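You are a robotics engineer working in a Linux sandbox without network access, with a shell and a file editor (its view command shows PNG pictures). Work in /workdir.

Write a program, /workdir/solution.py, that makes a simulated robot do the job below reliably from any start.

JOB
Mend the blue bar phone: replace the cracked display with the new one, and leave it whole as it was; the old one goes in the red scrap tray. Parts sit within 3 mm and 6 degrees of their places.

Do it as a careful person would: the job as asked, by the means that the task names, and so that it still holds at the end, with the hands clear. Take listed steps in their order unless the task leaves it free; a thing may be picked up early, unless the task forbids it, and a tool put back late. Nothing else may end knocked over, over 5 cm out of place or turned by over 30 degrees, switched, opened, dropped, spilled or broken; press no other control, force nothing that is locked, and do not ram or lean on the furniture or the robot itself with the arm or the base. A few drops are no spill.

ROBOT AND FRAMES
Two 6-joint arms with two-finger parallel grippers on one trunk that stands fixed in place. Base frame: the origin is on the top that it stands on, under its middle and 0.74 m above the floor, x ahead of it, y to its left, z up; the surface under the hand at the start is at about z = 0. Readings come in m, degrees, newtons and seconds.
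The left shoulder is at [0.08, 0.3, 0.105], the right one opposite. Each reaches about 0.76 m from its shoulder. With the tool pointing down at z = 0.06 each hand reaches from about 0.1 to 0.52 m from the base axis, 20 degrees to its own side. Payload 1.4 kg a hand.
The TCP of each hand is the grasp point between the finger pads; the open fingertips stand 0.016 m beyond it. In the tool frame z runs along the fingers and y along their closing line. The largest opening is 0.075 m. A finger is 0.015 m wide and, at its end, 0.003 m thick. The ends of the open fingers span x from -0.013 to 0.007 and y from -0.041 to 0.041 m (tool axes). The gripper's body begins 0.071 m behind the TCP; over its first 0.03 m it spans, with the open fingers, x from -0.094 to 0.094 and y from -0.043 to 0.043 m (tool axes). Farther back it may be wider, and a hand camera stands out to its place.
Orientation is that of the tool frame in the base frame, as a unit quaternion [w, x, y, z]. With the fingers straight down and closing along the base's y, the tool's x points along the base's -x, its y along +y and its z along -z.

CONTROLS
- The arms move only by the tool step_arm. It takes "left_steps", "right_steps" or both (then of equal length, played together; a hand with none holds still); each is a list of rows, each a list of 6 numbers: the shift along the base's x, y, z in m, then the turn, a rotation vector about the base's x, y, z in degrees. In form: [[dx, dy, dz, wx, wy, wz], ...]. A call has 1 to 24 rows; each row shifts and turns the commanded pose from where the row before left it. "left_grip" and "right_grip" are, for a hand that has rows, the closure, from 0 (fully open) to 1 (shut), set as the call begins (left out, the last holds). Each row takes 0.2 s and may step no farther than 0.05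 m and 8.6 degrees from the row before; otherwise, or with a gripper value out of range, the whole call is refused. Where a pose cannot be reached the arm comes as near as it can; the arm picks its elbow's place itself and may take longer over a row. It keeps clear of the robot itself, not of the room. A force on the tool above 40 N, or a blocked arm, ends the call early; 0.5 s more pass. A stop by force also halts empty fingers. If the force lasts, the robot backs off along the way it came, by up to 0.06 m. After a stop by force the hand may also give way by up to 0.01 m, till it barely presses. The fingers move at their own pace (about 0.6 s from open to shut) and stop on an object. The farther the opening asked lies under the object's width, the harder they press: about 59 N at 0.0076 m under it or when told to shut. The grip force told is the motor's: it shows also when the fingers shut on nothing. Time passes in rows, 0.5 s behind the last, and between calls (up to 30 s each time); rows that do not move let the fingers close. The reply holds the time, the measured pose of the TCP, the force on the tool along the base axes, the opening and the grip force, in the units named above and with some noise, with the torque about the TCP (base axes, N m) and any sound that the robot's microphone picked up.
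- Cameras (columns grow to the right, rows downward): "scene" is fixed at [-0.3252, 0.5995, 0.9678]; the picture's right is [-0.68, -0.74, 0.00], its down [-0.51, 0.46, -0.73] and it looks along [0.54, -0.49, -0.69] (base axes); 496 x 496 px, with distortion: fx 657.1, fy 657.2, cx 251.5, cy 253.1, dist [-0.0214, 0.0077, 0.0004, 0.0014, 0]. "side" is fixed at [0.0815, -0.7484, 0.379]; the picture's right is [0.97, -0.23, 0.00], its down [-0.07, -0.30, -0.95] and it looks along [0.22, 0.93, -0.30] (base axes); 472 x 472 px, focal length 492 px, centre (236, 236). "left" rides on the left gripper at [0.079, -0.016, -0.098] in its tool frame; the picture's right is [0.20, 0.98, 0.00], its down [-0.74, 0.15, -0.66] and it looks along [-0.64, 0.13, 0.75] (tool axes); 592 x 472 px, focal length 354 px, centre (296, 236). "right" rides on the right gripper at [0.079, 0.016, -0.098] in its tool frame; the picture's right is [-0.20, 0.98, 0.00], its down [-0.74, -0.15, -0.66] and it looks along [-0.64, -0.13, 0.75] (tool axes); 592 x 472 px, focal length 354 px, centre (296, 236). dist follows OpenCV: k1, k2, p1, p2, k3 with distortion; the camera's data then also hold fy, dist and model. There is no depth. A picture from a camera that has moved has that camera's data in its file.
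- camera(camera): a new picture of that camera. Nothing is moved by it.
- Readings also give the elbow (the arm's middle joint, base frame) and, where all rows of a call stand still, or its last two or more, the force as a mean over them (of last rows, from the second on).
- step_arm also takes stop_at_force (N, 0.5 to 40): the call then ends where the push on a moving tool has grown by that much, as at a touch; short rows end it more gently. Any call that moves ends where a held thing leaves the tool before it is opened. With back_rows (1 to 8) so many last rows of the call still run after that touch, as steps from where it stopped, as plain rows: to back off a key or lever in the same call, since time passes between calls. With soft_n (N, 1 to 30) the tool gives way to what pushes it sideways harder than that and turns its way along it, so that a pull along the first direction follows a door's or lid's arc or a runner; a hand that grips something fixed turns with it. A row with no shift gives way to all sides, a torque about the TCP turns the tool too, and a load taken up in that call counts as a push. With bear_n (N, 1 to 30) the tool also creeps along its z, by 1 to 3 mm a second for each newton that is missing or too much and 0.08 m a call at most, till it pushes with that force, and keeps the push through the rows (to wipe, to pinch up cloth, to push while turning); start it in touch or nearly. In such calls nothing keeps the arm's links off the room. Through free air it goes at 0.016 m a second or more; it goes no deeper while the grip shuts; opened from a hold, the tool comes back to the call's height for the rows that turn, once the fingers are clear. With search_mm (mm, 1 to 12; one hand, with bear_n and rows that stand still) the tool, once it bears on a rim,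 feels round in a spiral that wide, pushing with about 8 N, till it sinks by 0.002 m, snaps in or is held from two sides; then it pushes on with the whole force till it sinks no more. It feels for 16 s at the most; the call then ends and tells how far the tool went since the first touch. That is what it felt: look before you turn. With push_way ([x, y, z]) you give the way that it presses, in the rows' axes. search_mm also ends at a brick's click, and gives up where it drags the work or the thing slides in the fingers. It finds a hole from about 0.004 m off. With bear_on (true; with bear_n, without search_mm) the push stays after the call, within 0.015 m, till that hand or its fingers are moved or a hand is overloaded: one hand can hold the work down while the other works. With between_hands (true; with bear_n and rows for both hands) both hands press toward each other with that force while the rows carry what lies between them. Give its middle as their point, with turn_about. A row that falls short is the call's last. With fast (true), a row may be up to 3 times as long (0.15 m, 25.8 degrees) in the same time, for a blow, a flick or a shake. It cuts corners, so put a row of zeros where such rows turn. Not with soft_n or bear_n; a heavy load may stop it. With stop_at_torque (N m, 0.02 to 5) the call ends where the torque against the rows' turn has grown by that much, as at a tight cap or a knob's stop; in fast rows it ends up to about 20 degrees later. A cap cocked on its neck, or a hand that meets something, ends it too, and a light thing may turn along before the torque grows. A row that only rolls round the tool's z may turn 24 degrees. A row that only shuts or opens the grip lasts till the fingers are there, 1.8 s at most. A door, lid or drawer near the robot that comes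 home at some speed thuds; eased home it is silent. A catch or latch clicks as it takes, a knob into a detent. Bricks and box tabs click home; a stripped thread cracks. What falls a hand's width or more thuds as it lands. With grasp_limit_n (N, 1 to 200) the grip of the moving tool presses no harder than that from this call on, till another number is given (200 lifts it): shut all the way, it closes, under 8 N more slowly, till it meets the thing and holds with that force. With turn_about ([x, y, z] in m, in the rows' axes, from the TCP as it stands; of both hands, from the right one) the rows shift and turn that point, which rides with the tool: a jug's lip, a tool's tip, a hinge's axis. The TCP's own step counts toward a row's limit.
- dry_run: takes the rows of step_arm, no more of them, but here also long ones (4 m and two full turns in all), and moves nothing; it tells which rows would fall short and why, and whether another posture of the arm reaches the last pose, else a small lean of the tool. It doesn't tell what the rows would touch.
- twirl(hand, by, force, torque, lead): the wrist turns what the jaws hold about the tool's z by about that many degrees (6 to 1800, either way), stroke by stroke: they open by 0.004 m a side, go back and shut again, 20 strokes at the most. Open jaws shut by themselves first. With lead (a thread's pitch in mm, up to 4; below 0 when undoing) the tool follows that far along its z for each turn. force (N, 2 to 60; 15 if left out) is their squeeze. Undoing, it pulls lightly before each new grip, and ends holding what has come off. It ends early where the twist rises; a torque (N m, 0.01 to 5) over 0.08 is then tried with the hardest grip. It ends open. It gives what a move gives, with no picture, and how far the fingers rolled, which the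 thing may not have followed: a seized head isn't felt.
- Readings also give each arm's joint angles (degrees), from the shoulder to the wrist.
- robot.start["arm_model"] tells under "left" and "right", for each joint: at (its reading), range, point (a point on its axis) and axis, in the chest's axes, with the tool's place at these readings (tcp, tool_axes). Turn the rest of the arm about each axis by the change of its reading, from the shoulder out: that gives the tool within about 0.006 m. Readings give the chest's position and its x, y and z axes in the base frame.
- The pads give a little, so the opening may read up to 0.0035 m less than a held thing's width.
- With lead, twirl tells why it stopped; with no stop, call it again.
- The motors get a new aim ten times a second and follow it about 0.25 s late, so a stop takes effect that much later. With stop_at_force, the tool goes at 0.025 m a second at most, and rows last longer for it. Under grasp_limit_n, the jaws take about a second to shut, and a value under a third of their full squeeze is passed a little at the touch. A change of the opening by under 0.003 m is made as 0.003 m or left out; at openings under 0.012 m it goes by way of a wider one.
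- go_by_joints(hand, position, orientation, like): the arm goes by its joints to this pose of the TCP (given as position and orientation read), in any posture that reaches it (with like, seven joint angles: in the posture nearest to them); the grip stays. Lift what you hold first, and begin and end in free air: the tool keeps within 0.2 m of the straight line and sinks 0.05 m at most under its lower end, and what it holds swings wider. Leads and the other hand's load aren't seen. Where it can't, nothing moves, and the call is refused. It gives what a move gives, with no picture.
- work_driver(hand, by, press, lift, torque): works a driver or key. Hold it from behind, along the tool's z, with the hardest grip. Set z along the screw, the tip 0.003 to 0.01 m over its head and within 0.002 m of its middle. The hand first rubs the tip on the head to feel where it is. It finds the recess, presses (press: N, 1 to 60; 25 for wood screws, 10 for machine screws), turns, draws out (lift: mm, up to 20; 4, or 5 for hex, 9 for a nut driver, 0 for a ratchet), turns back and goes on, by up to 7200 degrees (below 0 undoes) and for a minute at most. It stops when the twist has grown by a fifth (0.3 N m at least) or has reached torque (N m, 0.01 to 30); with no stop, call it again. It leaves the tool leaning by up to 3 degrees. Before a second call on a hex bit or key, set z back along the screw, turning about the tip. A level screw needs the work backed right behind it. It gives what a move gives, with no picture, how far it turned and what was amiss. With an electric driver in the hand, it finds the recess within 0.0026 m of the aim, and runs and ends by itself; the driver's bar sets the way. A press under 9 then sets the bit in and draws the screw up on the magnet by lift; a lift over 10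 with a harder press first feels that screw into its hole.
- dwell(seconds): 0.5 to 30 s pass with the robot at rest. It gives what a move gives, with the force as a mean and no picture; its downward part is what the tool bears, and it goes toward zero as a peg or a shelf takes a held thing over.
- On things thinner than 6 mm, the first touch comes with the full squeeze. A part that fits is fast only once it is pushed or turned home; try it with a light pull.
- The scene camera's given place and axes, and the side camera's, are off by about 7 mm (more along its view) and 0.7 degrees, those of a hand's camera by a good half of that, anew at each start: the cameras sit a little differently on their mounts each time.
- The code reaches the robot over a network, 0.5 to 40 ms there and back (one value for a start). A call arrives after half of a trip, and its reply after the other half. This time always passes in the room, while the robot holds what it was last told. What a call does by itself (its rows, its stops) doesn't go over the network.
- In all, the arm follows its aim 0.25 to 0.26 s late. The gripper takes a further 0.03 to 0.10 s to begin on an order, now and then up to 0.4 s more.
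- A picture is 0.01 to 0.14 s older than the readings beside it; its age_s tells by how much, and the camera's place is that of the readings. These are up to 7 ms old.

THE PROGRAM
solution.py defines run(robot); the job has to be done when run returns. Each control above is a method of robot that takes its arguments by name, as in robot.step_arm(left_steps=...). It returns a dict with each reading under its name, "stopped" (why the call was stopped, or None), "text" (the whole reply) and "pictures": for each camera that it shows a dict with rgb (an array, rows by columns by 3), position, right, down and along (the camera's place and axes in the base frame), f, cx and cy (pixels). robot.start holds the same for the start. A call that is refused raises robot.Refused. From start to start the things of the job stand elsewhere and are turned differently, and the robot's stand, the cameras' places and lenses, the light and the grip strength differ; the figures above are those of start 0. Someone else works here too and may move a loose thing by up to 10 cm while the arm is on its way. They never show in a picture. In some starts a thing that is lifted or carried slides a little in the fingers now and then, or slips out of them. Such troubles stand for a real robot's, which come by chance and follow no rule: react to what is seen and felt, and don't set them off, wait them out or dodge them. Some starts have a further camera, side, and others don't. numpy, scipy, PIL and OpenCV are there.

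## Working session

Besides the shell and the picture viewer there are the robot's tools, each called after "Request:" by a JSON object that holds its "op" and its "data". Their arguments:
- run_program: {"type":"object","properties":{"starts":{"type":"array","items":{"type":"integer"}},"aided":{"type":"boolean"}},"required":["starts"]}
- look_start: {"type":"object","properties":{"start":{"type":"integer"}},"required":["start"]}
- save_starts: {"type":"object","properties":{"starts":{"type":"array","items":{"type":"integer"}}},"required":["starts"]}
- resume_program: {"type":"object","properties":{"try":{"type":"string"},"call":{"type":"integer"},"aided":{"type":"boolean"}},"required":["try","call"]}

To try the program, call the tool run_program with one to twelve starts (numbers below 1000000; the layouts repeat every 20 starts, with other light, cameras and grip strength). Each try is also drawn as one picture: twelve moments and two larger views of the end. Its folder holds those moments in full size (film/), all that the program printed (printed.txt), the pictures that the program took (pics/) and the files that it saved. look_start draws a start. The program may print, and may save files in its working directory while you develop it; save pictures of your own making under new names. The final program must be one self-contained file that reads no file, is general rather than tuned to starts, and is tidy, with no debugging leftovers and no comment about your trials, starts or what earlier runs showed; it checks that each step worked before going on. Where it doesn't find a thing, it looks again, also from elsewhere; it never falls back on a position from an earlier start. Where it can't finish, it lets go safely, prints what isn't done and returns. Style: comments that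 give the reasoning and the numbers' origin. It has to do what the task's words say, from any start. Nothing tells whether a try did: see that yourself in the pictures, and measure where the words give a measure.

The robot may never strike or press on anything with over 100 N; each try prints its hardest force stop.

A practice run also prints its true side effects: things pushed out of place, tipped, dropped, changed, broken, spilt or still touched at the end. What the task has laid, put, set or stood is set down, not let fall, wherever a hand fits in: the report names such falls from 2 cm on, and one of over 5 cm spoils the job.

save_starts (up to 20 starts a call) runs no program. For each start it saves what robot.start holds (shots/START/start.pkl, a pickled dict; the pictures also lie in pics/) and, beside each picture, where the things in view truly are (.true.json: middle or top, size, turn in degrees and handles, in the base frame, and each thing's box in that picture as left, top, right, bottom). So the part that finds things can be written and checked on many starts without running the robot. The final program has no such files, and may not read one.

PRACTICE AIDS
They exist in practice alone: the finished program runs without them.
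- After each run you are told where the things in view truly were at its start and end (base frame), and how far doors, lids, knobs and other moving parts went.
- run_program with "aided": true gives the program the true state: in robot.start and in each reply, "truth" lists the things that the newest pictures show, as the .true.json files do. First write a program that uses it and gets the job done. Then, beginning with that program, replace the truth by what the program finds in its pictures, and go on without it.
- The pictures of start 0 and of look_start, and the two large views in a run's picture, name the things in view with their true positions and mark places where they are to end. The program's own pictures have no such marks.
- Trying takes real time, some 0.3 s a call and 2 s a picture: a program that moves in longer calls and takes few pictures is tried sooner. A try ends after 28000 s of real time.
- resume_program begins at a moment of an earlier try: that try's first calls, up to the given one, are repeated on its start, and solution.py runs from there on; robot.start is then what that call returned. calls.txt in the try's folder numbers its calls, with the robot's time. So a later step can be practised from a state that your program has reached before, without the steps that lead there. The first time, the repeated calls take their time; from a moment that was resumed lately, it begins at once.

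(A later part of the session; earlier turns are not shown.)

```bash
sed -n 420,800p /workdir/solution.py
```

```text
FINGER_SOLID = np.linspace(*([(x, y, z) for x in (back, 5.6) for y in (0, thickness)]
                             for back, thickness, z in ((-5.6, 3, 16), (-24, 6.4, -4))), 5).reshape(-1, 3)
FINGER_ROOT = np.array([[-50, 0, -45], [-20, 30, -70], [12, 60, -50], [12, 42, -42]])
BODY = np.array([(x, y, -71) for x in np.linspace(-94, 94, 11) for y in (-43, 0, 43)]
                + [(115, y, -98) for y in (-35, 0, 35)])        # the gripper's underside, and its camera
BODY_ROW = 420              # from this row of a hand's picture on, the gripper's body is in the way


class Arm:
    """One arm with its hand and camera. `pose` is where the tool truly is, as far as the pictures have shown."""

    def __init__(self, robot, side):
        self.robot, self.side, self.sign = robot, side, 1 if side == 'left' else -1
        self.take(robot.start)
        self.command = self.read.copy()
        self.error = np.zeros(6)                            # the true pose less the reading
        self.mount, self.calibrated = inv(self.read) @ camera_pose(robot.start['pictures'][side]), False
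        self.load, self.sounds = 0, ''                      # the width of what is held; what has been heard
        model, chest = robot.start['arm_model'][side], np.multiply(robot.start['chest position'], 1000)
        real = np.any(model['axis'], axis=1)                # the list of seven has one joint that is not there
        self.axes, self.pivots = unit(np.array(model['axis'])[real]), np.array(model['point'])[real] * 1000 + chest
        self.angles, self.ranges = np.array(model['at'])[real], np.array(model['range'])[real]
        self.tool = pose(*(np.multiply(model['tcp'], 1000) + chest))
        self.tool[:3, :3] = np.transpose(model['tool_axes'])
        self.foot = pose(*self.pivots[0][:2])

    @property
    def pose(self):
        return plus(self.read, self.error)

    @property
    def lag(self):
        """How far the tool has stayed above its command."""
        return self.read[2, 3] - self.command[2, 3]

    @property
    def strayed(self):
        """How far the tool is from its command."""
        return norm(self.read[:3, 3] - self.command[:3, 3])

    @property
    def emptied(self):
        """Whether the fingers have lost what they held."""
        return self.width < self.load - 3

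    def take(self, reply):
        """Keep the readings of a reply."""
        self.read = pose(*np.multiply(reply[self.side + '_position'], 1000))
        self.read[:3, :3] = Rotation.from_quat(np.roll(reply[self.side + '_orientation'], -1)).as_matrix()
        self.force = np.array(reply[self.side + '_contact_force'])
        self.width, self.squeeze = reply[self.side + '_grip_width'] * 1000, reply[self.side + '_grip_force']

    def heading(self, T):
        """The bearing of a tool pose from the arm's foot, and how far the wrist is rolled from that bearing."""
        out = bearing(T[:3, 3] - self.foot[:3, 3])
        return out, wrap(bearing(T[:3, 1]) - 90 - out)

    def slack(self, T):
        """Degrees that the joints have left to their limits at this tool pose; below 0 if it is out of reach."""
        T = plus(T, -self.error)
        out, roll = self.heading(T)
        q = np.array([-self.sign * out, 20, 90, 70, 90, self.sign * roll])      # elbow up; the arms are mirror images
        for _ in range(12):
            X, axes, pivots = np.eye(4), [], []
            for axis, pivot, angle in zip(self.axes, self.pivots, q - self.angles):
                axes.append(X[:3, :3] @ axis)
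                pivots.append(apply(X, pivot))
                turn = twist(np.r_[0, 0, 0, axis * angle])
                turn[:3, 3] = pivot - apply(turn, pivot)
                X = X @ turn
            X = X @ self.tool
            miss = minus(T, X)
            if abs(miss).max() < .3:
                return min((q - self.ranges[:, 0]).min(), (self.ranges[:, 1] - q).min())
            J = np.c_[np.radians(np.cross(axes, X[:3, 3] - pivots)), axes]
            q = q + np.clip(np.linalg.solve(J @ J.T + 1e-3 * np.eye(6), J @ miss), -25, 25)
        return -1

    def strain(self, T):
        """A cost for holding the tool so: a wrist rolled far, and an arm stretched or folded, are less sure."""
        return (self.heading(T)[1] / 90) ** 2 + ((apart(T, self.foot) - 280) / 150) ** 2

    def drawn_in(self, T, distance):
        """This pose, shifted toward the arm's foot."""
        return pose(*unit(self.foot[:2, 3] - T[:2, 3]) * distance) @ T

    def eased(self, T):
        """This pose, or if it is out of reach the nearest one toward the foot that is not."""
        return next((X for X in (self.drawn_in(T, d) for d in range(0, 120, 10)) if self.slack(X) > 1), T)

    def rows(self, poses):
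        """The steps from the command through these poses in the robot's units, and the command after them."""
        rows, command = [], self.command
        for T in poses:
            row = minus(T, command).round(1)                # as the robot rounds it, so the command stays known
            command = plus(command, row)
            rows.append((row / [1000, 1000, 1000, 1, 1, 1]).tolist())
        return {self.side + '_steps': rows}, command

    def play(self, poses, **options):
        """Lead the command through these poses, 0.2 s each. False if the arm could not reach one of them."""
        reached = True
        while len(poses):
            rows, self.command = self.rows(poses[:24])
            reply, poses = self.robot.step_arm(**rows, **options), poses[24:]
            self.take(reply)
            self.sounds += ' '.join(line for line in reply['text'].splitlines() if line.startswith('heard'))
            if reply['stopped'] or 'short by' in reply['text']:
                self.command, reached, poses = self.read.copy(), False, []      # the robot goes on from where it is
            if reply['stopped'] or self.emptied:
                raise Mishap(f"the {self.side} arm: {reply['stopped'] or 'the fingers are empty'}")
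        return reached

    def line(self, A, B, pace):
        """Poses from A to B, at most pace mm and 8 degrees apart (a row may turn 8.6); the wrist rolls evenly."""
        (out, roll), (end_out, end_roll) = self.heading(A), self.heading(B)
        rest = minus(plus(B, [0, 0, 0, 0, 0, out + roll - end_out - end_roll]), A)
        turning = abs(end_roll - roll) + norm(rest[3:]) + .42 * norm(rest[:2])      # degrees a mm, close to the foot
        count = int(max(norm(rest[:3]) / pace, turning / 8)) + 1
        poses = [(t, plus(A, rest * t)) for t in np.arange(1, count + 1) / count]
        return [plus(T, [0, 0, 0, 0, 0, self.heading(T)[0] - out + t * (end_roll - roll)]) for t, T in poses]

    def move(self, *stops, pace=25):
        """Go through these tool poses. False if one of them is out of reach."""
        poses = [self.command]
        for T in stops:
            poses += self.line(poses[-1], plus(T, -self.error), pace)
        return self.play(poses[1:] + poses[-1:])

    def lift(self, rise, pace):
        """Move the command up or down, wherever the arm itself has got to."""
        return self.move(pose(z=rise) @ plus(self.command, self.error), pace=pace)

    def nudge(self, T, sink=None):
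        """Add to the command what the tool still lacks to be at T; with sink, go down by that whatever T's height."""
        miss = np.clip(minus(T, self.pose), -3, 3)
        if sink:
            miss[2] = -sink
        if not self.play([plus(self.command, miss)]):
            raise Mishap(f'the {self.side} arm is at the end of its reach')

    def settle(self, T, aside, above):
        """Friction leaves the tool up to 2.5 mm from its command; nudges take up that slack without overshooting.
        Three times that much means that the tool is blocked."""
        for _ in range(8):
            if (abs(minus(T, self.pose)) > [aside, aside, above, .8, .8, .6]).any() and self.strayed < 7.5:
                self.nudge(T)

    def relax(self):
        """Bring the command to where the tool is, so that it neither presses nor creeps on."""
        self.move(self.pose, pace=8)

    def ease_off(self):
        """Take all but a little of the pressure off what is held, so that the arm does not jump when it lets go."""
        self.move(pose(z=-1) @ self.pose, pace=4)

    def touch_down(self, T, step):
        """Go straight down toward T in steps, until the tool stays behind by more than friction explains. The force
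        readings are too rough for this; a lag of 12 mm means about 8 N."""
        stalls = 0
        while stalls < 2 and self.lag < 12:
            if self.pose[2, 3] < T[2, 3] - 15:
                raise Mishap('nothing was touched')
            height = self.read[2, 3]
            self.nudge(T, step)
            stalls = stalls + 1 if self.lag > 3 and height - self.read[2, 3] < step / 3 else 0

    def grip(self, opening, force=200):
        """Open or shut the fingers, which takes them a second. A force of 200 means no limit."""
        self.load = 0
        self.play([self.command] * 5, grasp_limit_n=force, **{self.side + '_grip': 1 - min(opening / WIDE, 1)})

    def fingers(self, shape, opening=None):
        """These points of a finger, for both fingers, in the tool frame."""
        return [(shape + [0, (opening or self.width) / 2, 0]) * [1, side, 1] for side in (1, -1)]

    def photo(self):
        """A new picture of the hand's camera, with the gripper masked out."""
        picture = Picture(self.robot.camera(camera=self.side)['pictures'][self.side], self.pose @ self.mount, self)
        for finger in self.fingers(np.r_[FINGER, FINGER_ROOT]):
            cv2.fillPoly(picture.mask, [picture.project(apply(self.pose, finger)).round().astype(np.int32)], 1)
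        picture.mask[BODY_ROW:] = 1
        picture.mask = cv2.dilate(picture.mask, np.ones((7, 7), np.uint8))
        return picture

    def calibrate(self, pictures):
        """Find where the camera truly sits on the hand from the outline of the fingers, and correct the pictures.

        In the mean of pictures from several places the background is blurred and the fingers are not.
        """
        lens = self.robot.start['pictures'][self.side]
        mean = Picture(dict(lens, rgb=np.mean([picture.rgb for picture in pictures], 0)), self.mount)
        edges = np.array([(*point, *unit(b - a) * side, *DARK)
                          for side, finger in zip((1, -1), self.fingers(FINGER)) for a, b in zip(finger, finger[1:])
                          for point in np.linspace(a, b, int(norm(b - a) / 1.5) + 2)[1:-1]])
        spread = np.diag([4, 4, 5, .2, .2, .2]) ** 2        # a turn of the camera looks just like a shift
        shifts = itertools.product(range(-9, 10, 3), range(-9, 10, 3), range(-12, 13, 6))
        seen, score = max((mean.fit(edges, pose(), spread, pose(*self.mount[:3, :3] @ shift)) for shift in shifts),
                          key=lambda fit: fit[1])
        if score > .8:                                      # a fit to only one finger scores under 0.7
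            correction = inv(self.mount) @ inv(seen) @ self.mount
            self.mount, self.calibrated = self.mount @ correction, True
            for picture in pictures:
                picture.camera = picture.camera @ correction


# ---------------------------------------------------------------- where the things are

SURE, LIKELY = .95, .65     # shares of its edges that are found: a plain view gives 0.9 to 1, chance up to about 0.6

# Hand poses (x, y, z, yaw, pitch; mirrored for the right hand) from which the cameras cover all that the arms reach.
# They keep close to the robot, because nothing is known yet of what stands farther out.
TOURS = [[(190, 400, 145, 100, 0), (210, 380, 205, 45, -20), (240, 220, 175, 30, -10), (240, 120, 175, -10, -10),
          (240, 160, 205, -75, -20), (210, 130, 145, -135, 0), (210, 300, 145, -75, -10)],
         [(210, 380, 175, 60, -10), (240, 380, 205, 30, -20), (240, 300, 175, 60, -20), (180, 160, 145, 0, 0),
          (240, 220, 205, -45, -20), (240, 100, 205, -75, -20), (240, 300, 145, -75, -10)]]
PARKED = (190, 400, 145, 35, 0)
LANE = 215                  # at this x the gripper, which spans 103 mm all round, is clear of trunk and leaflets
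ELBOW_ROOM = 58             # within 50 mm of its foot's axis, the camera of a low hand meets the arm (by dry_run)
CRUISE = 90                 # an empty hand travels with its fingertips well above all that lies on the table
# The foot of the trunk, the trunk and the feet of the arms, as measured in the pictures.
ROBOT = [(disc(0, 0, 104), 0, 88), (disc(0, 0, 44), 88, 999)] + [(disc(60, y, 90), 0, 150) for y in (-300, 300)]
MAP = np.array([250, 50, 0]), 300, 3        # middle, cells and cell size of the map of the table

# seen: the pose at which a thing appears in the picture; true: where it is, allowing for the camera's error.
Sighting = namedtuple('Sighting', 'score seen true freedom picture')


class Thing:
    """Something on the bench. It rides on its base: the table, another thing, or the arm that holds it."""

    def __init__(self, name, model, turns=(0,)):
        self.name, self.model, self.turns = name, model, turns      # turns at which it could be mistaken
        self.base, self.local, self.freedom, self.lost = None, pose(), LEVEL, True

    @property
    def pose(self):
        return self.base.pose @ self.local if self.base else self.local

    @property
    def stack(self):
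        """This thing, the one that it rides on, and so on."""
        return [self] + getattr(self.base, 'stack', [])

    @property
    def anchor(self):
        """What to look for in order to know where this thing is: the lowest one that it is seated on."""
        return self.base.anchor if self.freedom is FIXED and self.base.base else self

    @property
    def fallen(self):
        """Whether it lies where nobody has put it."""
        return self.freedom is ASKEW and not self.base.base

    def put(self, base, T, freedom):
        """Note that it is at T and rides on base."""
        self.base, self.local, self.freedom, self.lost = base, inv(base.pose) @ T, freedom, False


class Part(Thing):
    """A part of the phone.

    home, seat: what it belongs on, and its pose there; hover: from this height over the seat it may meet something;
    fit: how far aside and above the seat its corners may seem to be when it is in; snaps: whether it is pressed home;
    pinch: the point between the fingertips when it is held; force: of that grip;
    wall: x and width of the side wall beside its window, by which it can be taken as well.
    """

    def __init__(self, name, model, turns, home, seat, hover, fit, snaps, pinch, force, wall=None):
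        super().__init__(name, model, turns)
        self.home, self.seat, self.hover, self.fit, self.snaps = home, seat, hover, np.array(fit), snaps
        self.pinch, self.force, self.best_pinch, self.wall = np.array(pinch, float), force, pinch[2], wall
        self.misses = 0                                     # tries to take it that have failed in a row
        self.jolted = 0                                     # 1 after a fall, and less each time that it is put right

    @property
    def target(self):
        return self.home.pose @ self.seat

    def misfit(self, T):
        """How far aside, and how far above or below, its corners at T are from their places in the seat."""
        corners = np.array([(x, y, 0) for x in (-.5, .5) for y in (-.5, .5)]) * [*self.model.box[2:4], 0]
        miss = abs(apply(inv(self.target) @ T, corners) - corners)
        return np.array([miss[:, :2].max(), miss[:, 2].max()])

    def seated_at(self, T):
        """Once let go it may slide against its rim, which with the error of a picture makes up to 1.3 mm; but a
        piece that a fall has thrown onto the rim may seem only 0.8 mm off. A snap is surer than a picture."""
        play = 2 * self.fit if self.snaps else [1.3 - .55 * self.jolted, self.fit[1] + 1]
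        return (self.misfit(T) < play).all()

    def retry(self, rise):
        """After a miss, aim the next grip a little higher or lower, but not ever farther."""
        self.pinch[2] = np.clip(self.pinch[2] + rise, self.best_pinch - 1, self.best_pinch + 1)

    def footprint(self, margin):
        """Points that fill its underside and a margin round it."""
        x, y, length, width, radius = self.model.box
        return patch((x, y, length + 2 * margin, width + 2 * margin, radius + margin), 0, 3)

    def by_wall(self, grasp):
        """Whether this grasp is one by the side wall."""
        return self.wall and abs(grasp[1, 3]) > 15

    def width(self, grasp):
        """Its width between the fingers, with the tool at the pose grasp in its own frame."""
        return self.wall[1] if self.by_wall(grasp) else self.model.box[2 + int(abs(grasp[1, 1]) > .7)]


class Bench:
    """The arms and the things, and how the things are found."""

    def __init__(self, robot):
        self.robot, self.arms = robot, [Arm(robot, 'right'), Arm(robot, 'left')]
        self.out = set(self.arms)                           # the arms that are not parked
        self.table, self.phone, self.tray = Thing('table', None), Thing('phone', HOLDER, (0, 180)), Thing('tray', TRAY)
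        self.table.lost = False
        # The fingertips have to stay above the rims of the seats, and above the housing under frame and cover. The
        # frame is held at its centre of mass, where the closing fingers jolt its loose pieces the least. Frame and
        # cover need three times the grip of the 15 N that it may take to pull them off.
        self.old, self.new = (Part(name, model, (0, 90, 180, 270), self.phone, pose(24, 0, 16.3), 2, (.9, 1.8), False,
                                   (0, 0, 3), 22)
                              for name, model in (('cracked display', CRACKED), ('new display', WHOLE)))
        self.frame = Part('frame', FRAME, (0, 180), self.phone, pose(z=16.3), 6, (2, 3.5), True, (-8, 0, 2.3), 45,
                          (22, 7.8))
        self.cover = Part('cover', COVER, (0, 180), self.phone, pose(z=16.1), 7, (2, 3.5), True, (0, 0, 4.5), 45,
                          (-18, 8.4))
        self.pieces = [Part(name, model, (0,), self.frame, pose(x, 0, 6.5), 1.5, (.55, 2.5), False, (0, 0, 2.5), 15)
                       for name, model, x in (('keypad', KEYPAD, -36), ('call key strip', CALL_KEYS, -6),
                                              ('earpiece', EARPIECE, 52.1))]
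        self.parts = [self.old, self.new, self.frame, self.cover, *self.pieces]
        self.things = [self.phone, self.tray, *self.parts]
        for part in self.parts:
            if part is not self.new:
                part.put(part.home, part.target, FIXED)
        self.views = []                                     # from where things have been looked for
        # Until a picture shows it bare, the table counts as cluttered.
        self.clutter, self.evidence = np.full((2, MAP[1], MAP[1]), 1e-3)

    @property
    def held(self):
        return next((part for part in self.parts if part.base in self.arms), None)

    def others(self, thing):
        """The models and poses of the things whose places are known, but for this one and what rides on it."""
        return [(other.model, other.pose) for other in self.things
                if thing not in other.stack and not any(below.lost for below in other.stack)]

    def gap(self, points, thing=None):
        """How near these points come, sideways, to the robot and to the things but this one."""
        gaps = []
        for solids, T in [(ROBOT, pose())] + [(model.solids, T) for model, T in self.others(thing)]:
            local = apply(inv(T), points)
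            gaps += [outside_solid(solid, local)[local[:, 2] < solid[2]].min(initial=99) for solid in solids]
        return min(gaps)

    def ground(self, points, thing):
        """How high the table or the things but this one come up under each of these points."""
        heights = [np.zeros(len(points))]
        for model, T in self.others(thing):
            local = apply(inv(T), points)
            heights += [(points[:, 2] - local[:, 2] + solid[2]) * (outside_solid(solid, local) < 0)
                        for solid in model.solids]
        return np.max(heights, axis=0)

    def headroom(self, points, thing):
        """How far these points can come down before one of them touches."""
        return min(points[:, 2] - self.ground(points, thing))

    def resting(self, part, T):
        """How a part lies if it is let down at T: on the plane that is lowest at its middle and cuts into nothing."""
        points = part.footprint(-1)
        ground = self.ground(apply(levelled(T), points), part)
        along, across, height = linprog([0, 0, 1], -points - [0, 0, 1], -ground, bounds=(None, None)).x
        return at_height(levelled(T), height) @ twist(np.degrees(np.arctan([0, 0, 0, across, -along, 0])))

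    # ------------------------------------------------------------ seeing

    def edges(self, picture, thing, T, doubtful=True, alone=False):
        """The edges that the picture should show of a thing at T and of the parts on it: with or without those that
        are not known to be in their seats, and among the other things or alone."""
```

View /workdir/runs/051_start207/film.png

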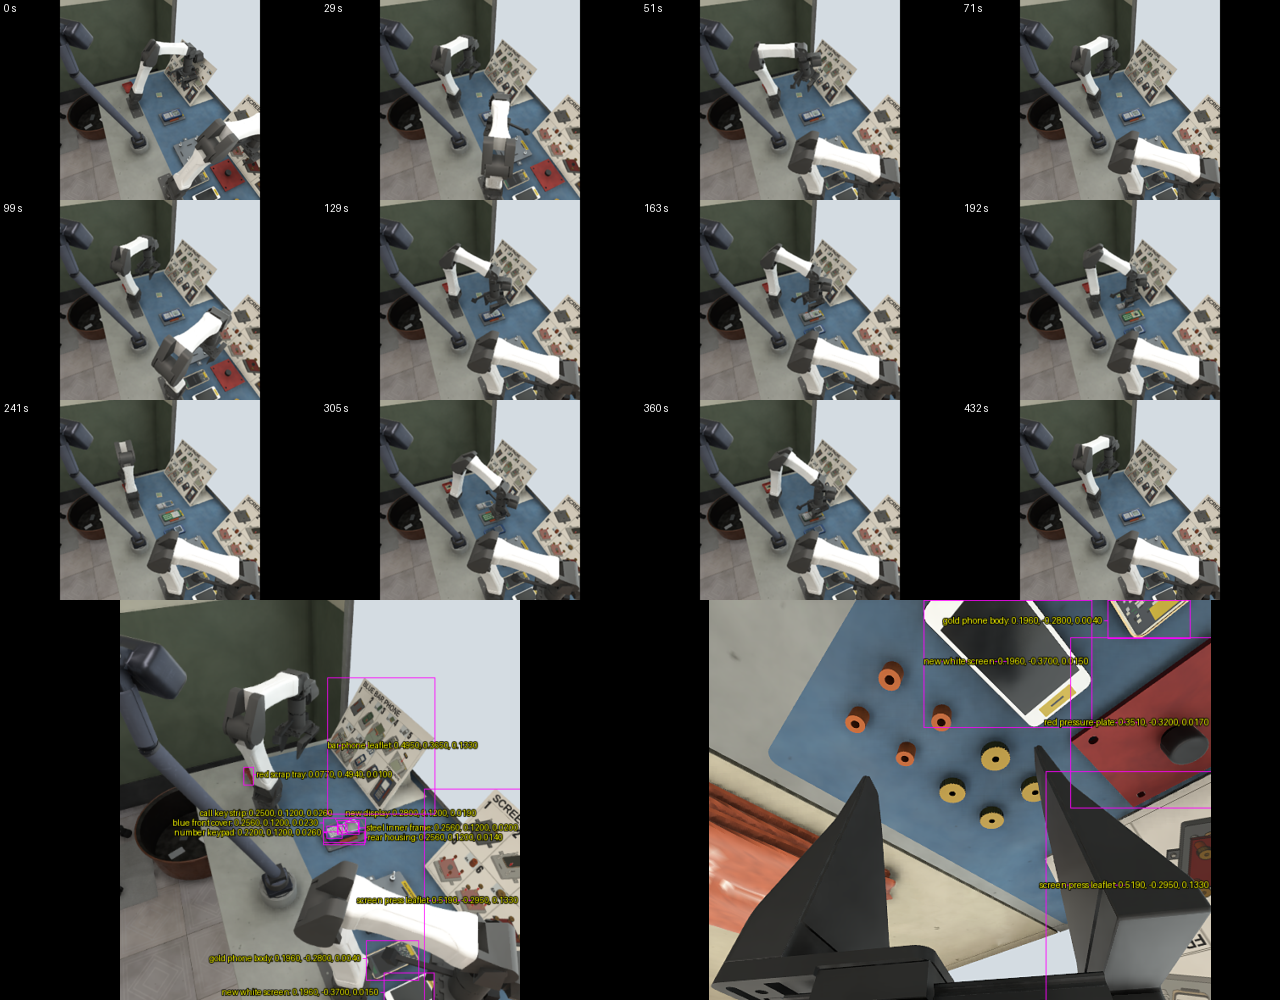

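View /workdir/runs/051_start200/film.png

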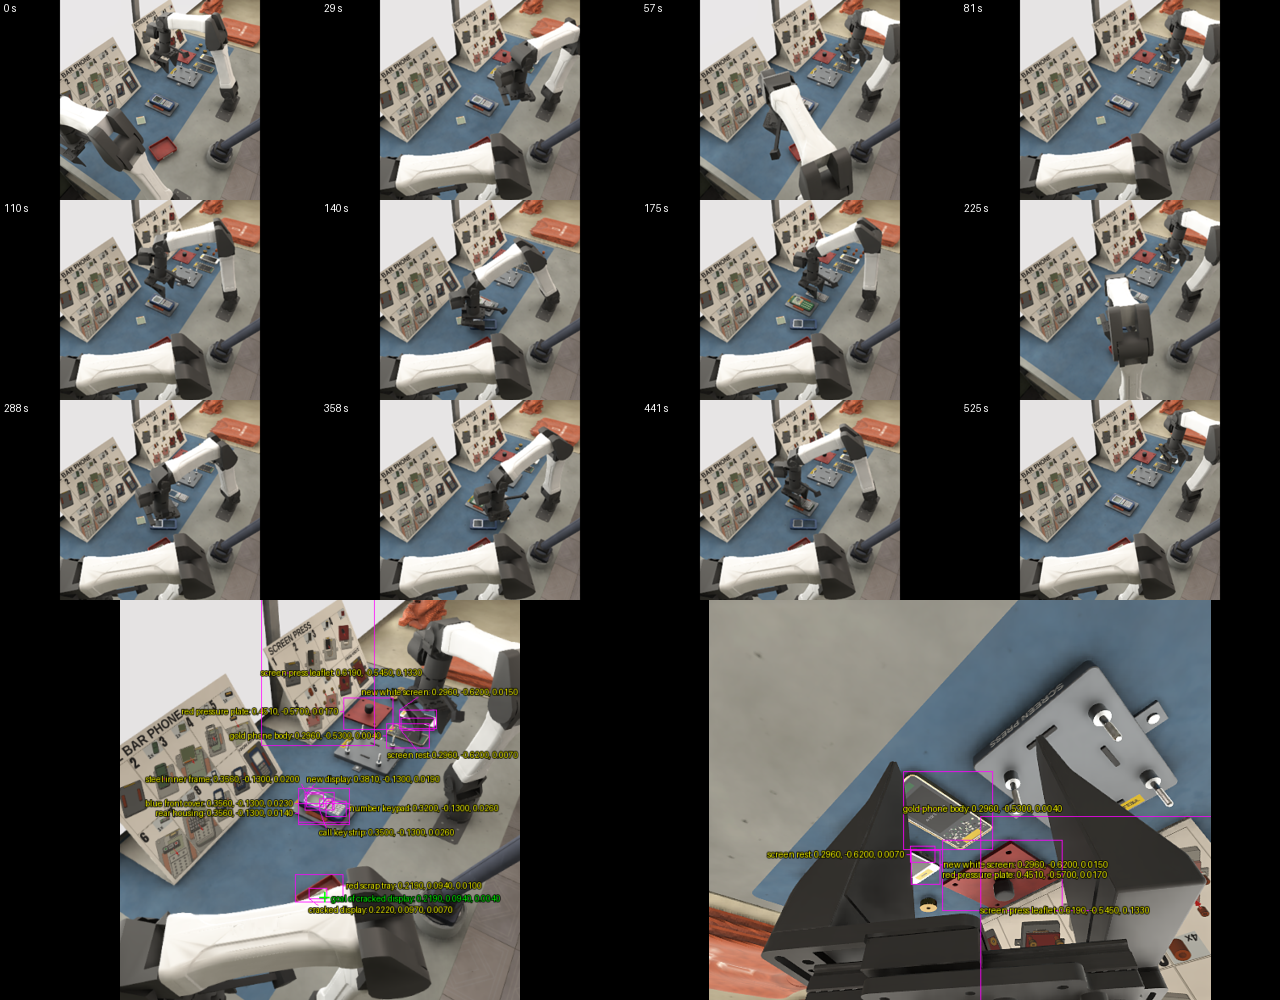

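```bash
sed -n 800,1180p /workdir/solution.py
```

```text
        are not known to be in their seats, and among the other things or alone."""
        parts, screens = [], [] if alone else self.others(thing)
        for rider in (other for other in self.things if thing in other.stack):
            local = inv(thing.pose) @ rider.pose
            screens.append((rider.model, T @ local))
            if doubtful or all(link.freedom is FIXED for link in rider.stack[:rider.stack.index(thing)]):
                parts.append((rider.model, local))
        return picture.in_view(parts, T, screens)

    def sighting(self, picture, thing, guess, freedom, start=None):
        """Fit a thing to a picture from a guess at its pose.

        Where it is seen differs from the guess partly because the thing is elsewhere, and partly because the camera
        is. The difference is shared out between them by their covariances, as in a Kalman filter.
        """
        R, lever = guess[:3, :3].T, guess[:3, 3] - picture.camera[:3, 3]
        J = np.block([[R, R @ np.radians(np.cross(np.eye(3), lever)).T], [0 * R, R]])
        own = np.diag(thing.model.leeway(freedom) ** 2)
        spread = own + (freedom is not HELD) * (J * picture.doubt ** 2) @ J.T
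        start = guess if start is None else start
        least = min(len(thing.model.points) / (5 if thing.model.tint else 3.5), 150)    # a glimpse proves nothing
        seen, score = picture.fit(self.edges(picture, thing, start), guess, spread, start, least=least)
        if score > .4:                                      # other edges may be in view from where the fit has got to
            edges = self.edges(picture, thing, seen, False)
            if thing.fallen:                                # it should lie on top: hidden edges count half as missed
                least = max(least, (len(edges) + len(self.edges(picture, thing, seen, False, True))) / 2)
            seen, score = picture.fit(edges, guess, spread, seen, (4, 3, 2, 2), least)
            score *= picture.bears_out(thing.model, seen, self.others(thing))
        step = offset(seen, guess)
        pull = np.linalg.solve(spread, step)
        if thing.freedom is ASKEW and thing.turns[1:] and abs(offset(seen, thing.pose)[5]) > 90:
            score -= .1                                     # a short fall hardly turns a thing round
        # A step that is larger than six degrees of freedom lead one to expect makes the match less credible.
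        return Sighting(score - max(0, step @ pull - 6) / 200, seen, guess @ twist(own @ pull), freedom, picture)

    def anywhere(self, picture, thing, middle, radius):
        """Sightings of what looks like a thing, turned any way, within radius of middle. The phone is told by its
        cover. What has fallen is sought at the heights of tray, holder and phone as well."""
        model, rise = (COVER, self.cover.seat[2, 3]) if thing is self.phone else (thing.model, 0)
        for z, freedom in [(0, LEVEL)] + [(z, ASKEW) for z in (5, 13, 21) if thing.freedom is ASKEW]:
            start = pose(*middle[:2], z + rise, bearing(thing.pose[:3, 0]))
            for T in picture.likely_poses(model.face, model.tint, start, radius, 180 if thing.turns[1:] else 90):
                T = at_height(T, z)
                if z == 0 and thing.freedom is ASKEW and self.headroom(apply(T, thing.footprint(-1)), thing) < -4:
                    continue                                # it cannot lie inside another thing
                for X in [T] + ([self.resting(thing, T)] if z else []):
                    yield max((self.sighting(picture, thing, X @ pose(yaw=turn), freedom) for turn in thing.turns),
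                              key=lambda sighting: sighting.score)

    def nearby(self, picture, thing, radius):
        """Sightings of a thing: where it should be, then as far off as the hand may err or a held part slide."""
        T, freedom = thing.pose, thing.freedom
        yield self.sighting(picture, thing, T, freedom)
        edges = self.edges(picture, thing, T)
        depth = min(5, 1.5 * thing.model.leeway(freedom)[2] + picture.doubt[2] * (freedom is not HELD))
        starts = [pose(z=z) @ T for z in (0, -depth, depth)]
        for guesses in zip(*(picture.likely_poses(edges, thing.model.tint, start, 40, 12) for start in starts)):
            for guess in guesses:
                yield self.sighting(picture, thing, guess, freedom)
        if radius:
            yield from self.anywhere(picture, thing, T[:3, 3], radius)

    def see(self, picture, thing, radius=0):
        """Find a thing in a picture just taken, and correct its pose and the hand's. Returns its score, or 0.

        With a radius it may also have been moved by that much.
        """
        def best_of(sightings, best=None):
            merit = lambda sighting: sighting.score - .05 * (sighting.freedom is ASKEW)
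            while not (best and best.score > SURE) and (sighting := next(sightings, None)):
                best = max(best or sighting, sighting, key=merit)
            return best

        first = best_of(self.nearby(picture, thing, radius))
        # A fit can catch on an edge beside the right one; small kicks along and about each axis free it.
        kicks = np.kron([[1], [-1]], np.diag([2, 2, 3, 4, 4, 3]))
        best = best_of((self.sighting(picture, thing, first.true, first.freedom, first.seen @ twist(kick))
                        for kick in kicks), first)
        if best.score < LIKELY:
            return 0
        if thing.freedom is not FIXED:
            level = at_height(best.true, thing.pose[2, 3] * (thing.freedom is LEVEL))
            thing.put(thing.base, level if best.freedom is LEVEL else best.true, best.freedom)
        correction, arm = thing.pose @ inv(best.seen), picture.arm
        arm.error, picture.camera = minus(correction @ arm.pose, arm.read), correction @ picture.camera
        if thing is self.phone or thing is self.frame:      # these are landmarks for what lies on or beside them
            picture.doubt = picture.doubt / 10
        return best.score

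    def note(self, picture):
        """Enter into the map where a picture shows edges on the table; a near view outweighs the far ones."""
        points, pixels, slopes = picture.from_above(*MAP)
        edges = np.clip((norm(slopes, axis=(0, 3)) - .06) / .1, 0, 1)
        weight = picture.shows(pixels) * (300 / norm(points - picture.camera[:3, 3], axis=2)) ** 4 / picture.doubt[0]
        self.clutter += weight * edges
        self.evidence += weight

    # ------------------------------------------------------------ getting about

    def reaches(self, arm, *goals):
        """Whether the robot itself finds that the tool can get to these poses, which lie close together. An arm that
        has yet to be parked does not count as in the way."""
        stops = self.way(arm, at_height(arm.pose, CRUISE), at_height(goals[0], CRUISE))
        stops = [arm.eased(T) for T in stops[::len(stops) // 12 + 1]] + list(goals)
        verdict = self.robot.dry_run(**arm.rows([plus(T, -arm.error) for T in stops])[0])['text']
        return 'fall short' not in verdict or 'other arm' in verdict and bool(self.out - {arm})

    def travel(self, arm, goal):
        """Go to a tool pose, or with a part in the hand to a place above it, with the other arm parked."""
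        for other in self.out - {arm}:
            self.park(other)
        self.out.add(arm)
        self.route(arm, goal)

    def route(self, arm, goal):
        """Go there, and make sure that the arm has arrived."""
        if arm.squeeze > 8 and not self.held:               # a step broke off with the fingers shut, maybe on something
            arm.grip(arm.width + 10)
        for _ in range(3):
            if self.held:
                stops = self.skim(arm, self.held, self.way(arm, arm.pose, goal))
            else:
                stops = self.way(arm, *(at_height(T, max(CRUISE, T[2, 3])) for T in (arm.pose, goal)))
            stops = [arm.eased(T) for T in stops] + [goal] * (not self.held)
            arm.move(*stops, pace=10 if self.held is self.frame else 25)    # its pieces lie loose
            if arm.strayed > 6:     # more than friction explains: the robot cuts steps by a little without a word
                arm.command = arm.read.copy()
            if norm(minus(arm.pose, stops[-1])) < 10:
                return
            # It has come up against a limit or against itself; toward the middle of its reach it is free again.
            arm.move(pose(z=8) @ arm.drawn_in(arm.pose, np.clip(apart(arm.pose, arm.foot) - 280, -25, 25)))
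        raise Mishap(f'the {arm.side} arm fell short')

    @staticmethod
    def way(arm, start, goal):
        """Stops from start to goal. What is tall stands at the back of the table, so the hand draws back before it
        goes sideways or turns."""
        def in_lane(T, x):
            X = pose(x - T[0, 3]) @ T
            X = plus(X, [0, 0, 0, 0, 0, arm.heading(X)[0] - arm.heading(T)[0]])         # with the wrist as it was
            room = norm(apply(plus(X, -arm.error), BODY)[:, :2] - arm.foot[:2, 3], axis=1).min()
            return X if room > ELBOW_ROOM else in_lane(T, x + 4)

        turn = abs(sum(arm.heading(start)) - sum(arm.heading(goal)))
        if apart(start, goal) < 70 and turn < 35:
            return [start, goal]
        far = abs(start[1, 3] - goal[1, 3]) > 130 or turn > 35
        x = LANE if far else max(LANE, min(start[0, 3], goal[0, 3]))
        first, last = in_lane(start, x), in_lane(goal, x)
        return [start, first, *(in_lane(T, x) for T in arm.line(first, last, 50)), goal]

    def skim(self, arm, part, stops):
        """The same way, but just high enough for the part to pass over everything, so that it comes to no harm
        should it slip. The hand errs by 3 mm where it last took its bearings, and the more the farther it goes."""
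        way = stops[:1] + [T for A, B in zip(stops, stops[1:]) for T in arm.line(A, B, 25)]
        points = apply(part.local, part.footprint(20))
        unseen = max(thing.model.top * thing.lost for thing in self.things)     # what is lost may be anywhere
        # Where the way swings out farther than its ends and the lane, a leaflet may stand. That leans back by 1 in 2.
        brink = max(way[0][0, 3], way[-1][0, 3], LANE)
        rooms = [min(self.headroom(P, part), P[:, 2].min() - max(unseen, 2 * (T[0, 3] - brink)))
                 for T in way for P in [apply(T, points)]]
        heights = np.array([T[2, 3] - room + 6 + apart(T, way[0]) / 35 for T, room in zip(way, rooms)])
        along = np.cumsum([0] + [apart(A, B) for A, B in zip(way, way[1:])])
        return [at_height(T, max(heights - abs(along - s))) for T, s in zip(way, along)]       # slopes of 1 in 1

    @staticmethod
    def stance(arm, x, y, z, yaw, pitch):
        """A tool pose that is given for the left hand, for either hand."""
        return pose(x, arm.sign * y, z, arm.sign * yaw, pitch) @ DOWN

    def park(self, arm):
        self.route(arm, self.stance(arm, *PARKED))
        self.out.discard(arm)

    # ------------------------------------------------------------ searching

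    def tour(self, views):
        """Pictures of the whole table, from both hands and from the fixed camera."""
        pictures = []
        for arm in self.arms:
            if arm in self.out:
                self.park(arm)
        for arm in self.arms:
            arm.grip(WIDE)
            arm.error, own = np.zeros(6), []
            self.out.add(arm)
            for view in views:
                arm.move(self.stance(arm, *view))
                own.append(arm.photo())
            if not arm.calibrated:
                arm.calibrate(own)
            self.park(arm)
            pictures += own
        scene = self.robot.camera(camera='scene')['pictures']['scene']
        return pictures + [Picture(scene, camera_pose(scene))]

    def overviews(self, T, steep=False):
        """Arms and tool poses from which to see a place, from different sides, the easiest fresh ones first.

        A steep view is near, and has the place at the edge of the picture where the camera looks almost straight down.
        """
        options = []
        backs = (-36,) if steep else (40, 80, 120, 160, 200)
        for arm, yaw, back in itertools.product(self.arms, range(-180, 180, 20), backs):
            view = pose(*T[:2, 3], T[2, 3] + 48 if steep else 135, yaw) @ pose(-back) @ DOWN
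            beyond = apply(view, BODY)[:, 0].max() - T[0, 3]            # toward the leaflets
            if (steep or view[0, 3] < max(240, T[0, 3] - 140)) and apart(view, arm.foot) > 150:
                cost = beyond / 40 if steep else abs(back - 110) / 60 + sum(apart(view, X) < 70 for X in self.views)
                options.append((cost + arm.strain(view) + .3 * (arm not in self.out), arm, yaw, view))
        used = []
        for _, arm, yaw, view in sorted(options, key=lambda option: option[0]):
            if all(abs(wrap(yaw - other)) > 30 for other in used) and self.gap(apply(view, BODY)) > 20 \
                    and arm.slack(view) > 3 and self.reaches(arm, view):
                used.append(yaw)
                yield arm, view

    def pictures_of(self, T, count, steep=False):
        """Go and take pictures of a place, from up to so many sides."""
        for arm, view in itertools.islice(self.overviews(T, steep), count):
            self.travel(arm, view)
            if arm.width < WIDE - 3:
                arm.grip(WIDE)
            yield arm.photo()

    def spot(self, picture, thing, radius):
        """Like see, but with the hand's bearings taken first from a landmark that is near enough to be in the picture.
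        A fallen thing may hide much of that, so both are looked at again once it is known what hides what."""
        for reach in (radius, 0)[:1 + (thing.freedom is ASKEW)]:
            for landmark in (self.phone, self.frame):
                known = landmark.base is self.table and landmark.freedom is not ASKEW and not landmark.lost
                near = apart(thing.pose, landmark.pose) < 90 + 40 * thing.fallen
                if known and near and thing not in (landmark, self.phone) and self.see(picture, landmark):
                    break
            if not (score := self.see(picture, thing, reach)):
                break
            if thing.freedom is ASKEW:
                self.bed(thing, picture.camera[:3, 3])
        return score

    def bed(self, part, eye):
        """Make use of what a part may lie on. A small one lies where the line of sight comes down on something, give
        or take the rims on the frame, which are 1 mm high. With nothing under it, a part lies level on the table."""
        if part.model.small:
            T = levelled(part.pose) if norm(minus(part.pose, levelled(part.pose))) < 6 else part.pose
            ray, points = (T[:3, 3] - eye) / (eye[2] - T[2, 3]), part.footprint(-1)
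            poses = (pose(*ray * drop) @ T for drop in itertools.count(-6, .15))
            part.put(part.base, next(X for X in poses if self.headroom(apply(X, points), part) < .5), ASKEW)
        if self.headroom(apply(at_height(part.pose, 99), part.footprint(2)), part) > 96:
            part.put(self.table, at_height(levelled(part.pose), 0), LEVEL)

    def inspect(self, thing, T, radius, views):
        """Look for a thing near T, from up to so many sides. What has fallen has to be seen plainly, or twice."""
        thing.local, freedom, lacking = T, thing.freedom, .9 if thing.fallen else LIKELY
        for picture in self.pictures_of(T, views):
            self.views += [picture.arm.pose] * thing.fallen
            lacking -= self.spot(picture, thing, radius)
            if lacking <= 0:
                if self.cover.base is self.phone:           # later on, parts lie about that will not stay there
                    self.note(picture)
                return True
            thing.freedom = freedom
        thing.lost = True
        return False

    def identify(self, pictures, thing):
        """Take the place on which the most pictures agree, and make sure by a closer look.

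        The leaflet shows the parts as well, but it stands upright, so its pictures seem to lie elsewhere in each view.
        """
        found, freedom = [], thing.freedom
        for picture in pictures:
            ahead = picture.camera[:3, 3] + 230 * unit(picture.camera[:3, 2] * [1, 1, 0])
            found += self.anywhere(picture, thing, *((ahead, 250) if picture.arm else (MAP[0], 450)))
        found = [sighting for sighting in found if sighting.score > .5]
        for _ in range(3):
            if not found:
                return
            groups = [[other for other in found if apart(one.true, other.true) < 35] for one in found]
            group = max(groups, key=lambda group: sum((sighting.score - .5) ** 2 for sighting in group))
            found = [sighting for sighting in found if not any(sighting is member for member in group)]
            best = max(group, key=lambda sighting: sighting.score)
            steps = [minus(sighting.true, best.true) for sighting in group]
            thing.put(self.table, plus(best.true, np.mean([s for s in steps if abs(s[5]) < 20], 0)),
                      FIXED if thing is self.phone else freedom)    # from now on everything is reckoned from the phone
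            if self.inspect(thing, thing.pose, 0 if thing is self.phone else 45, 2):
                return
            thing.freedom = freedom

    def search(self, *things):
        """Search the whole table, and if need be again from other places."""
        pictures = []
        for views in TOURS:
            pictures += self.tour(views)
            for thing in things:
                if thing.lost:
                    self.identify(pictures, thing)
            missing = ([thing.name for thing in things if thing.lost]
                       + [arm.side + ' fingers' for arm in self.arms if not arm.calibrated])
            if not missing:
                return pictures
        raise Failure('could not make out the ' + ' or the '.join(missing))


# ---------------------------------------------------------------- the job

ROOM = 10                   # the fingers open this much wider than the part
PUSH = 5                    # a piece that is no farther from its seat still overlaps it, and can be pushed home
LIGHT_GRIP = 15             # they meet it with this force, so that it is not jolted more than need be
SPARES = 7, 3, 0            # room to leave for the hand's error; where there is no way with much, less has to do


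@dataclass(eq=False)
class Hold:
    """A way to hold a part: the tool's pose in the part's frame, and how much room to leave for the hand's error."""
    cost: float
    arm: Arm
    grasp: np.ndarray
    spare: float


@dataclass(eq=False)
class Place:
    """A pose that a part may have, and what it then rests on."""
    cost: float
    support: Thing
    pose: np.ndarray


class Job(Bench):
    """Moves the parts, one step at a time; after each step the next is chosen from where the parts then are."""

    def __init__(self, robot):
        super().__init__(robot)
        self.setbacks = []          # arms and tool poses at which something has gone wrong
        self.falls = []             # where parts have slipped from the fingers
        self.blocked = []           # where a part could not be set down
        self.suspects = []          # loose things that someone may have moved into the way of the fingers

    # ------------------------------------------------------------ planning

    def bare_places(self, part, yaws):
        """Places on the table where a part can be laid, the best first.

        The frame has the first choice: with its loose pieces it should go the shortest way, and turn the least.
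        """
        middle, cells, cell = MAP
        points = grid(middle, cells, cell)
        taken = self.clutter / self.evidence
        boxes = [(solid[0], pose()) for solid in ROBOT] + [(SHELL, T) for T in self.blocked]
        boxes += [(thing.model.box, thing.pose) for thing in self.things if part not in thing.stack]
        if part is self.cover and self.frame.base is self.phone:
            boxes += [(STEEL, place.pose) for place in self.goals(self.frame, self.table)[:1]]
        for box, T in boxes:
            taken[outside(box, apply(inv(T), points)) < 3] = 100
        # No farther out than the phone, where the arms reach well and the leaflets are not in the way.
        way, care = points - self.phone.pose[:3, 3], 3 if part is self.frame else 1
        detour = care * norm(way, axis=2) / 150 + np.maximum(norm(way, axis=2) - 200, 0) / 30
        detour += np.maximum(190 - points[..., 0], 0) / 40 + 100 * (way[..., 0] > 12)
        places = []
        for yaw in yaws:
            around = outside(part.model.box, apply(pose(yaw=-yaw), grid(np.zeros(3), 61, cell))) < 14   # for fingers
            cost = cv2.filter2D(taken, -1, around / around.sum()) * 30 + detour
            best = (cost == cv2.erode(cost, np.ones((13, 13)))) & (cost < 12)
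            turn = care * abs(wrap(yaw - bearing(part.pose[:3, 0])))
            places += [Place(c + turn / 90, self.table, pose(*p, yaw)) for c, p in zip(cost[best], points[best])]
        return sorted(places, key=lambda place: place.cost)[:150]

    def goals(self, part, destination):
        """The places that the part may have at its destination."""
        if destination is part.home:
            return [Place(0, destination, part.target)]
        if destination is self.table:
            return self.bare_places(part, bearing(part.pose[:3, 0]) + np.arange(0, 360, 30))
        inside = (pose(x, y, 4, yaw) for x in (0, -12, 12, -22, 22) for y in (0, -10, 10) for yaw in range(0, 360, 30))
        # The tray's floor is 4 mm thick. With 12 mm of room to its walls, a hand that sways on its way down is safe.
        rooms = ((T, -outside(BIN_IN, apply(T, part.footprint(0))).max()) for T in inside)
        return [Place(abs(T[0, 3]) / 20 + max(0, 12 - room) / 4, destination, destination.pose @ T)
                for T, room in rooms if room > 3]

    def holds(self, part, askew, spare):
        """The ways to hold a part. Leaning the tool adds reach. What lies askew may have room for the fingers only
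```

```bash
cd /workdir/runs/051_start207; ls; ls pics | wc -l; grep -n "camera" calls.txt | awk '{print}' | sed -n 55,100p | cut -c1-110
```

```text
calls.txt
film
film.png
pics
printed.txt
solution.py
134
268:268 373.9 s camera
273:273 379.1 s camera
276:276 382.2 s camera
280:280 385.4 s camera
284:284 391.1 s camera
287:287 396.4 s camera
289:289 399.1 s camera
301:301 409.0 s camera
311:311 423.4 s camera
```

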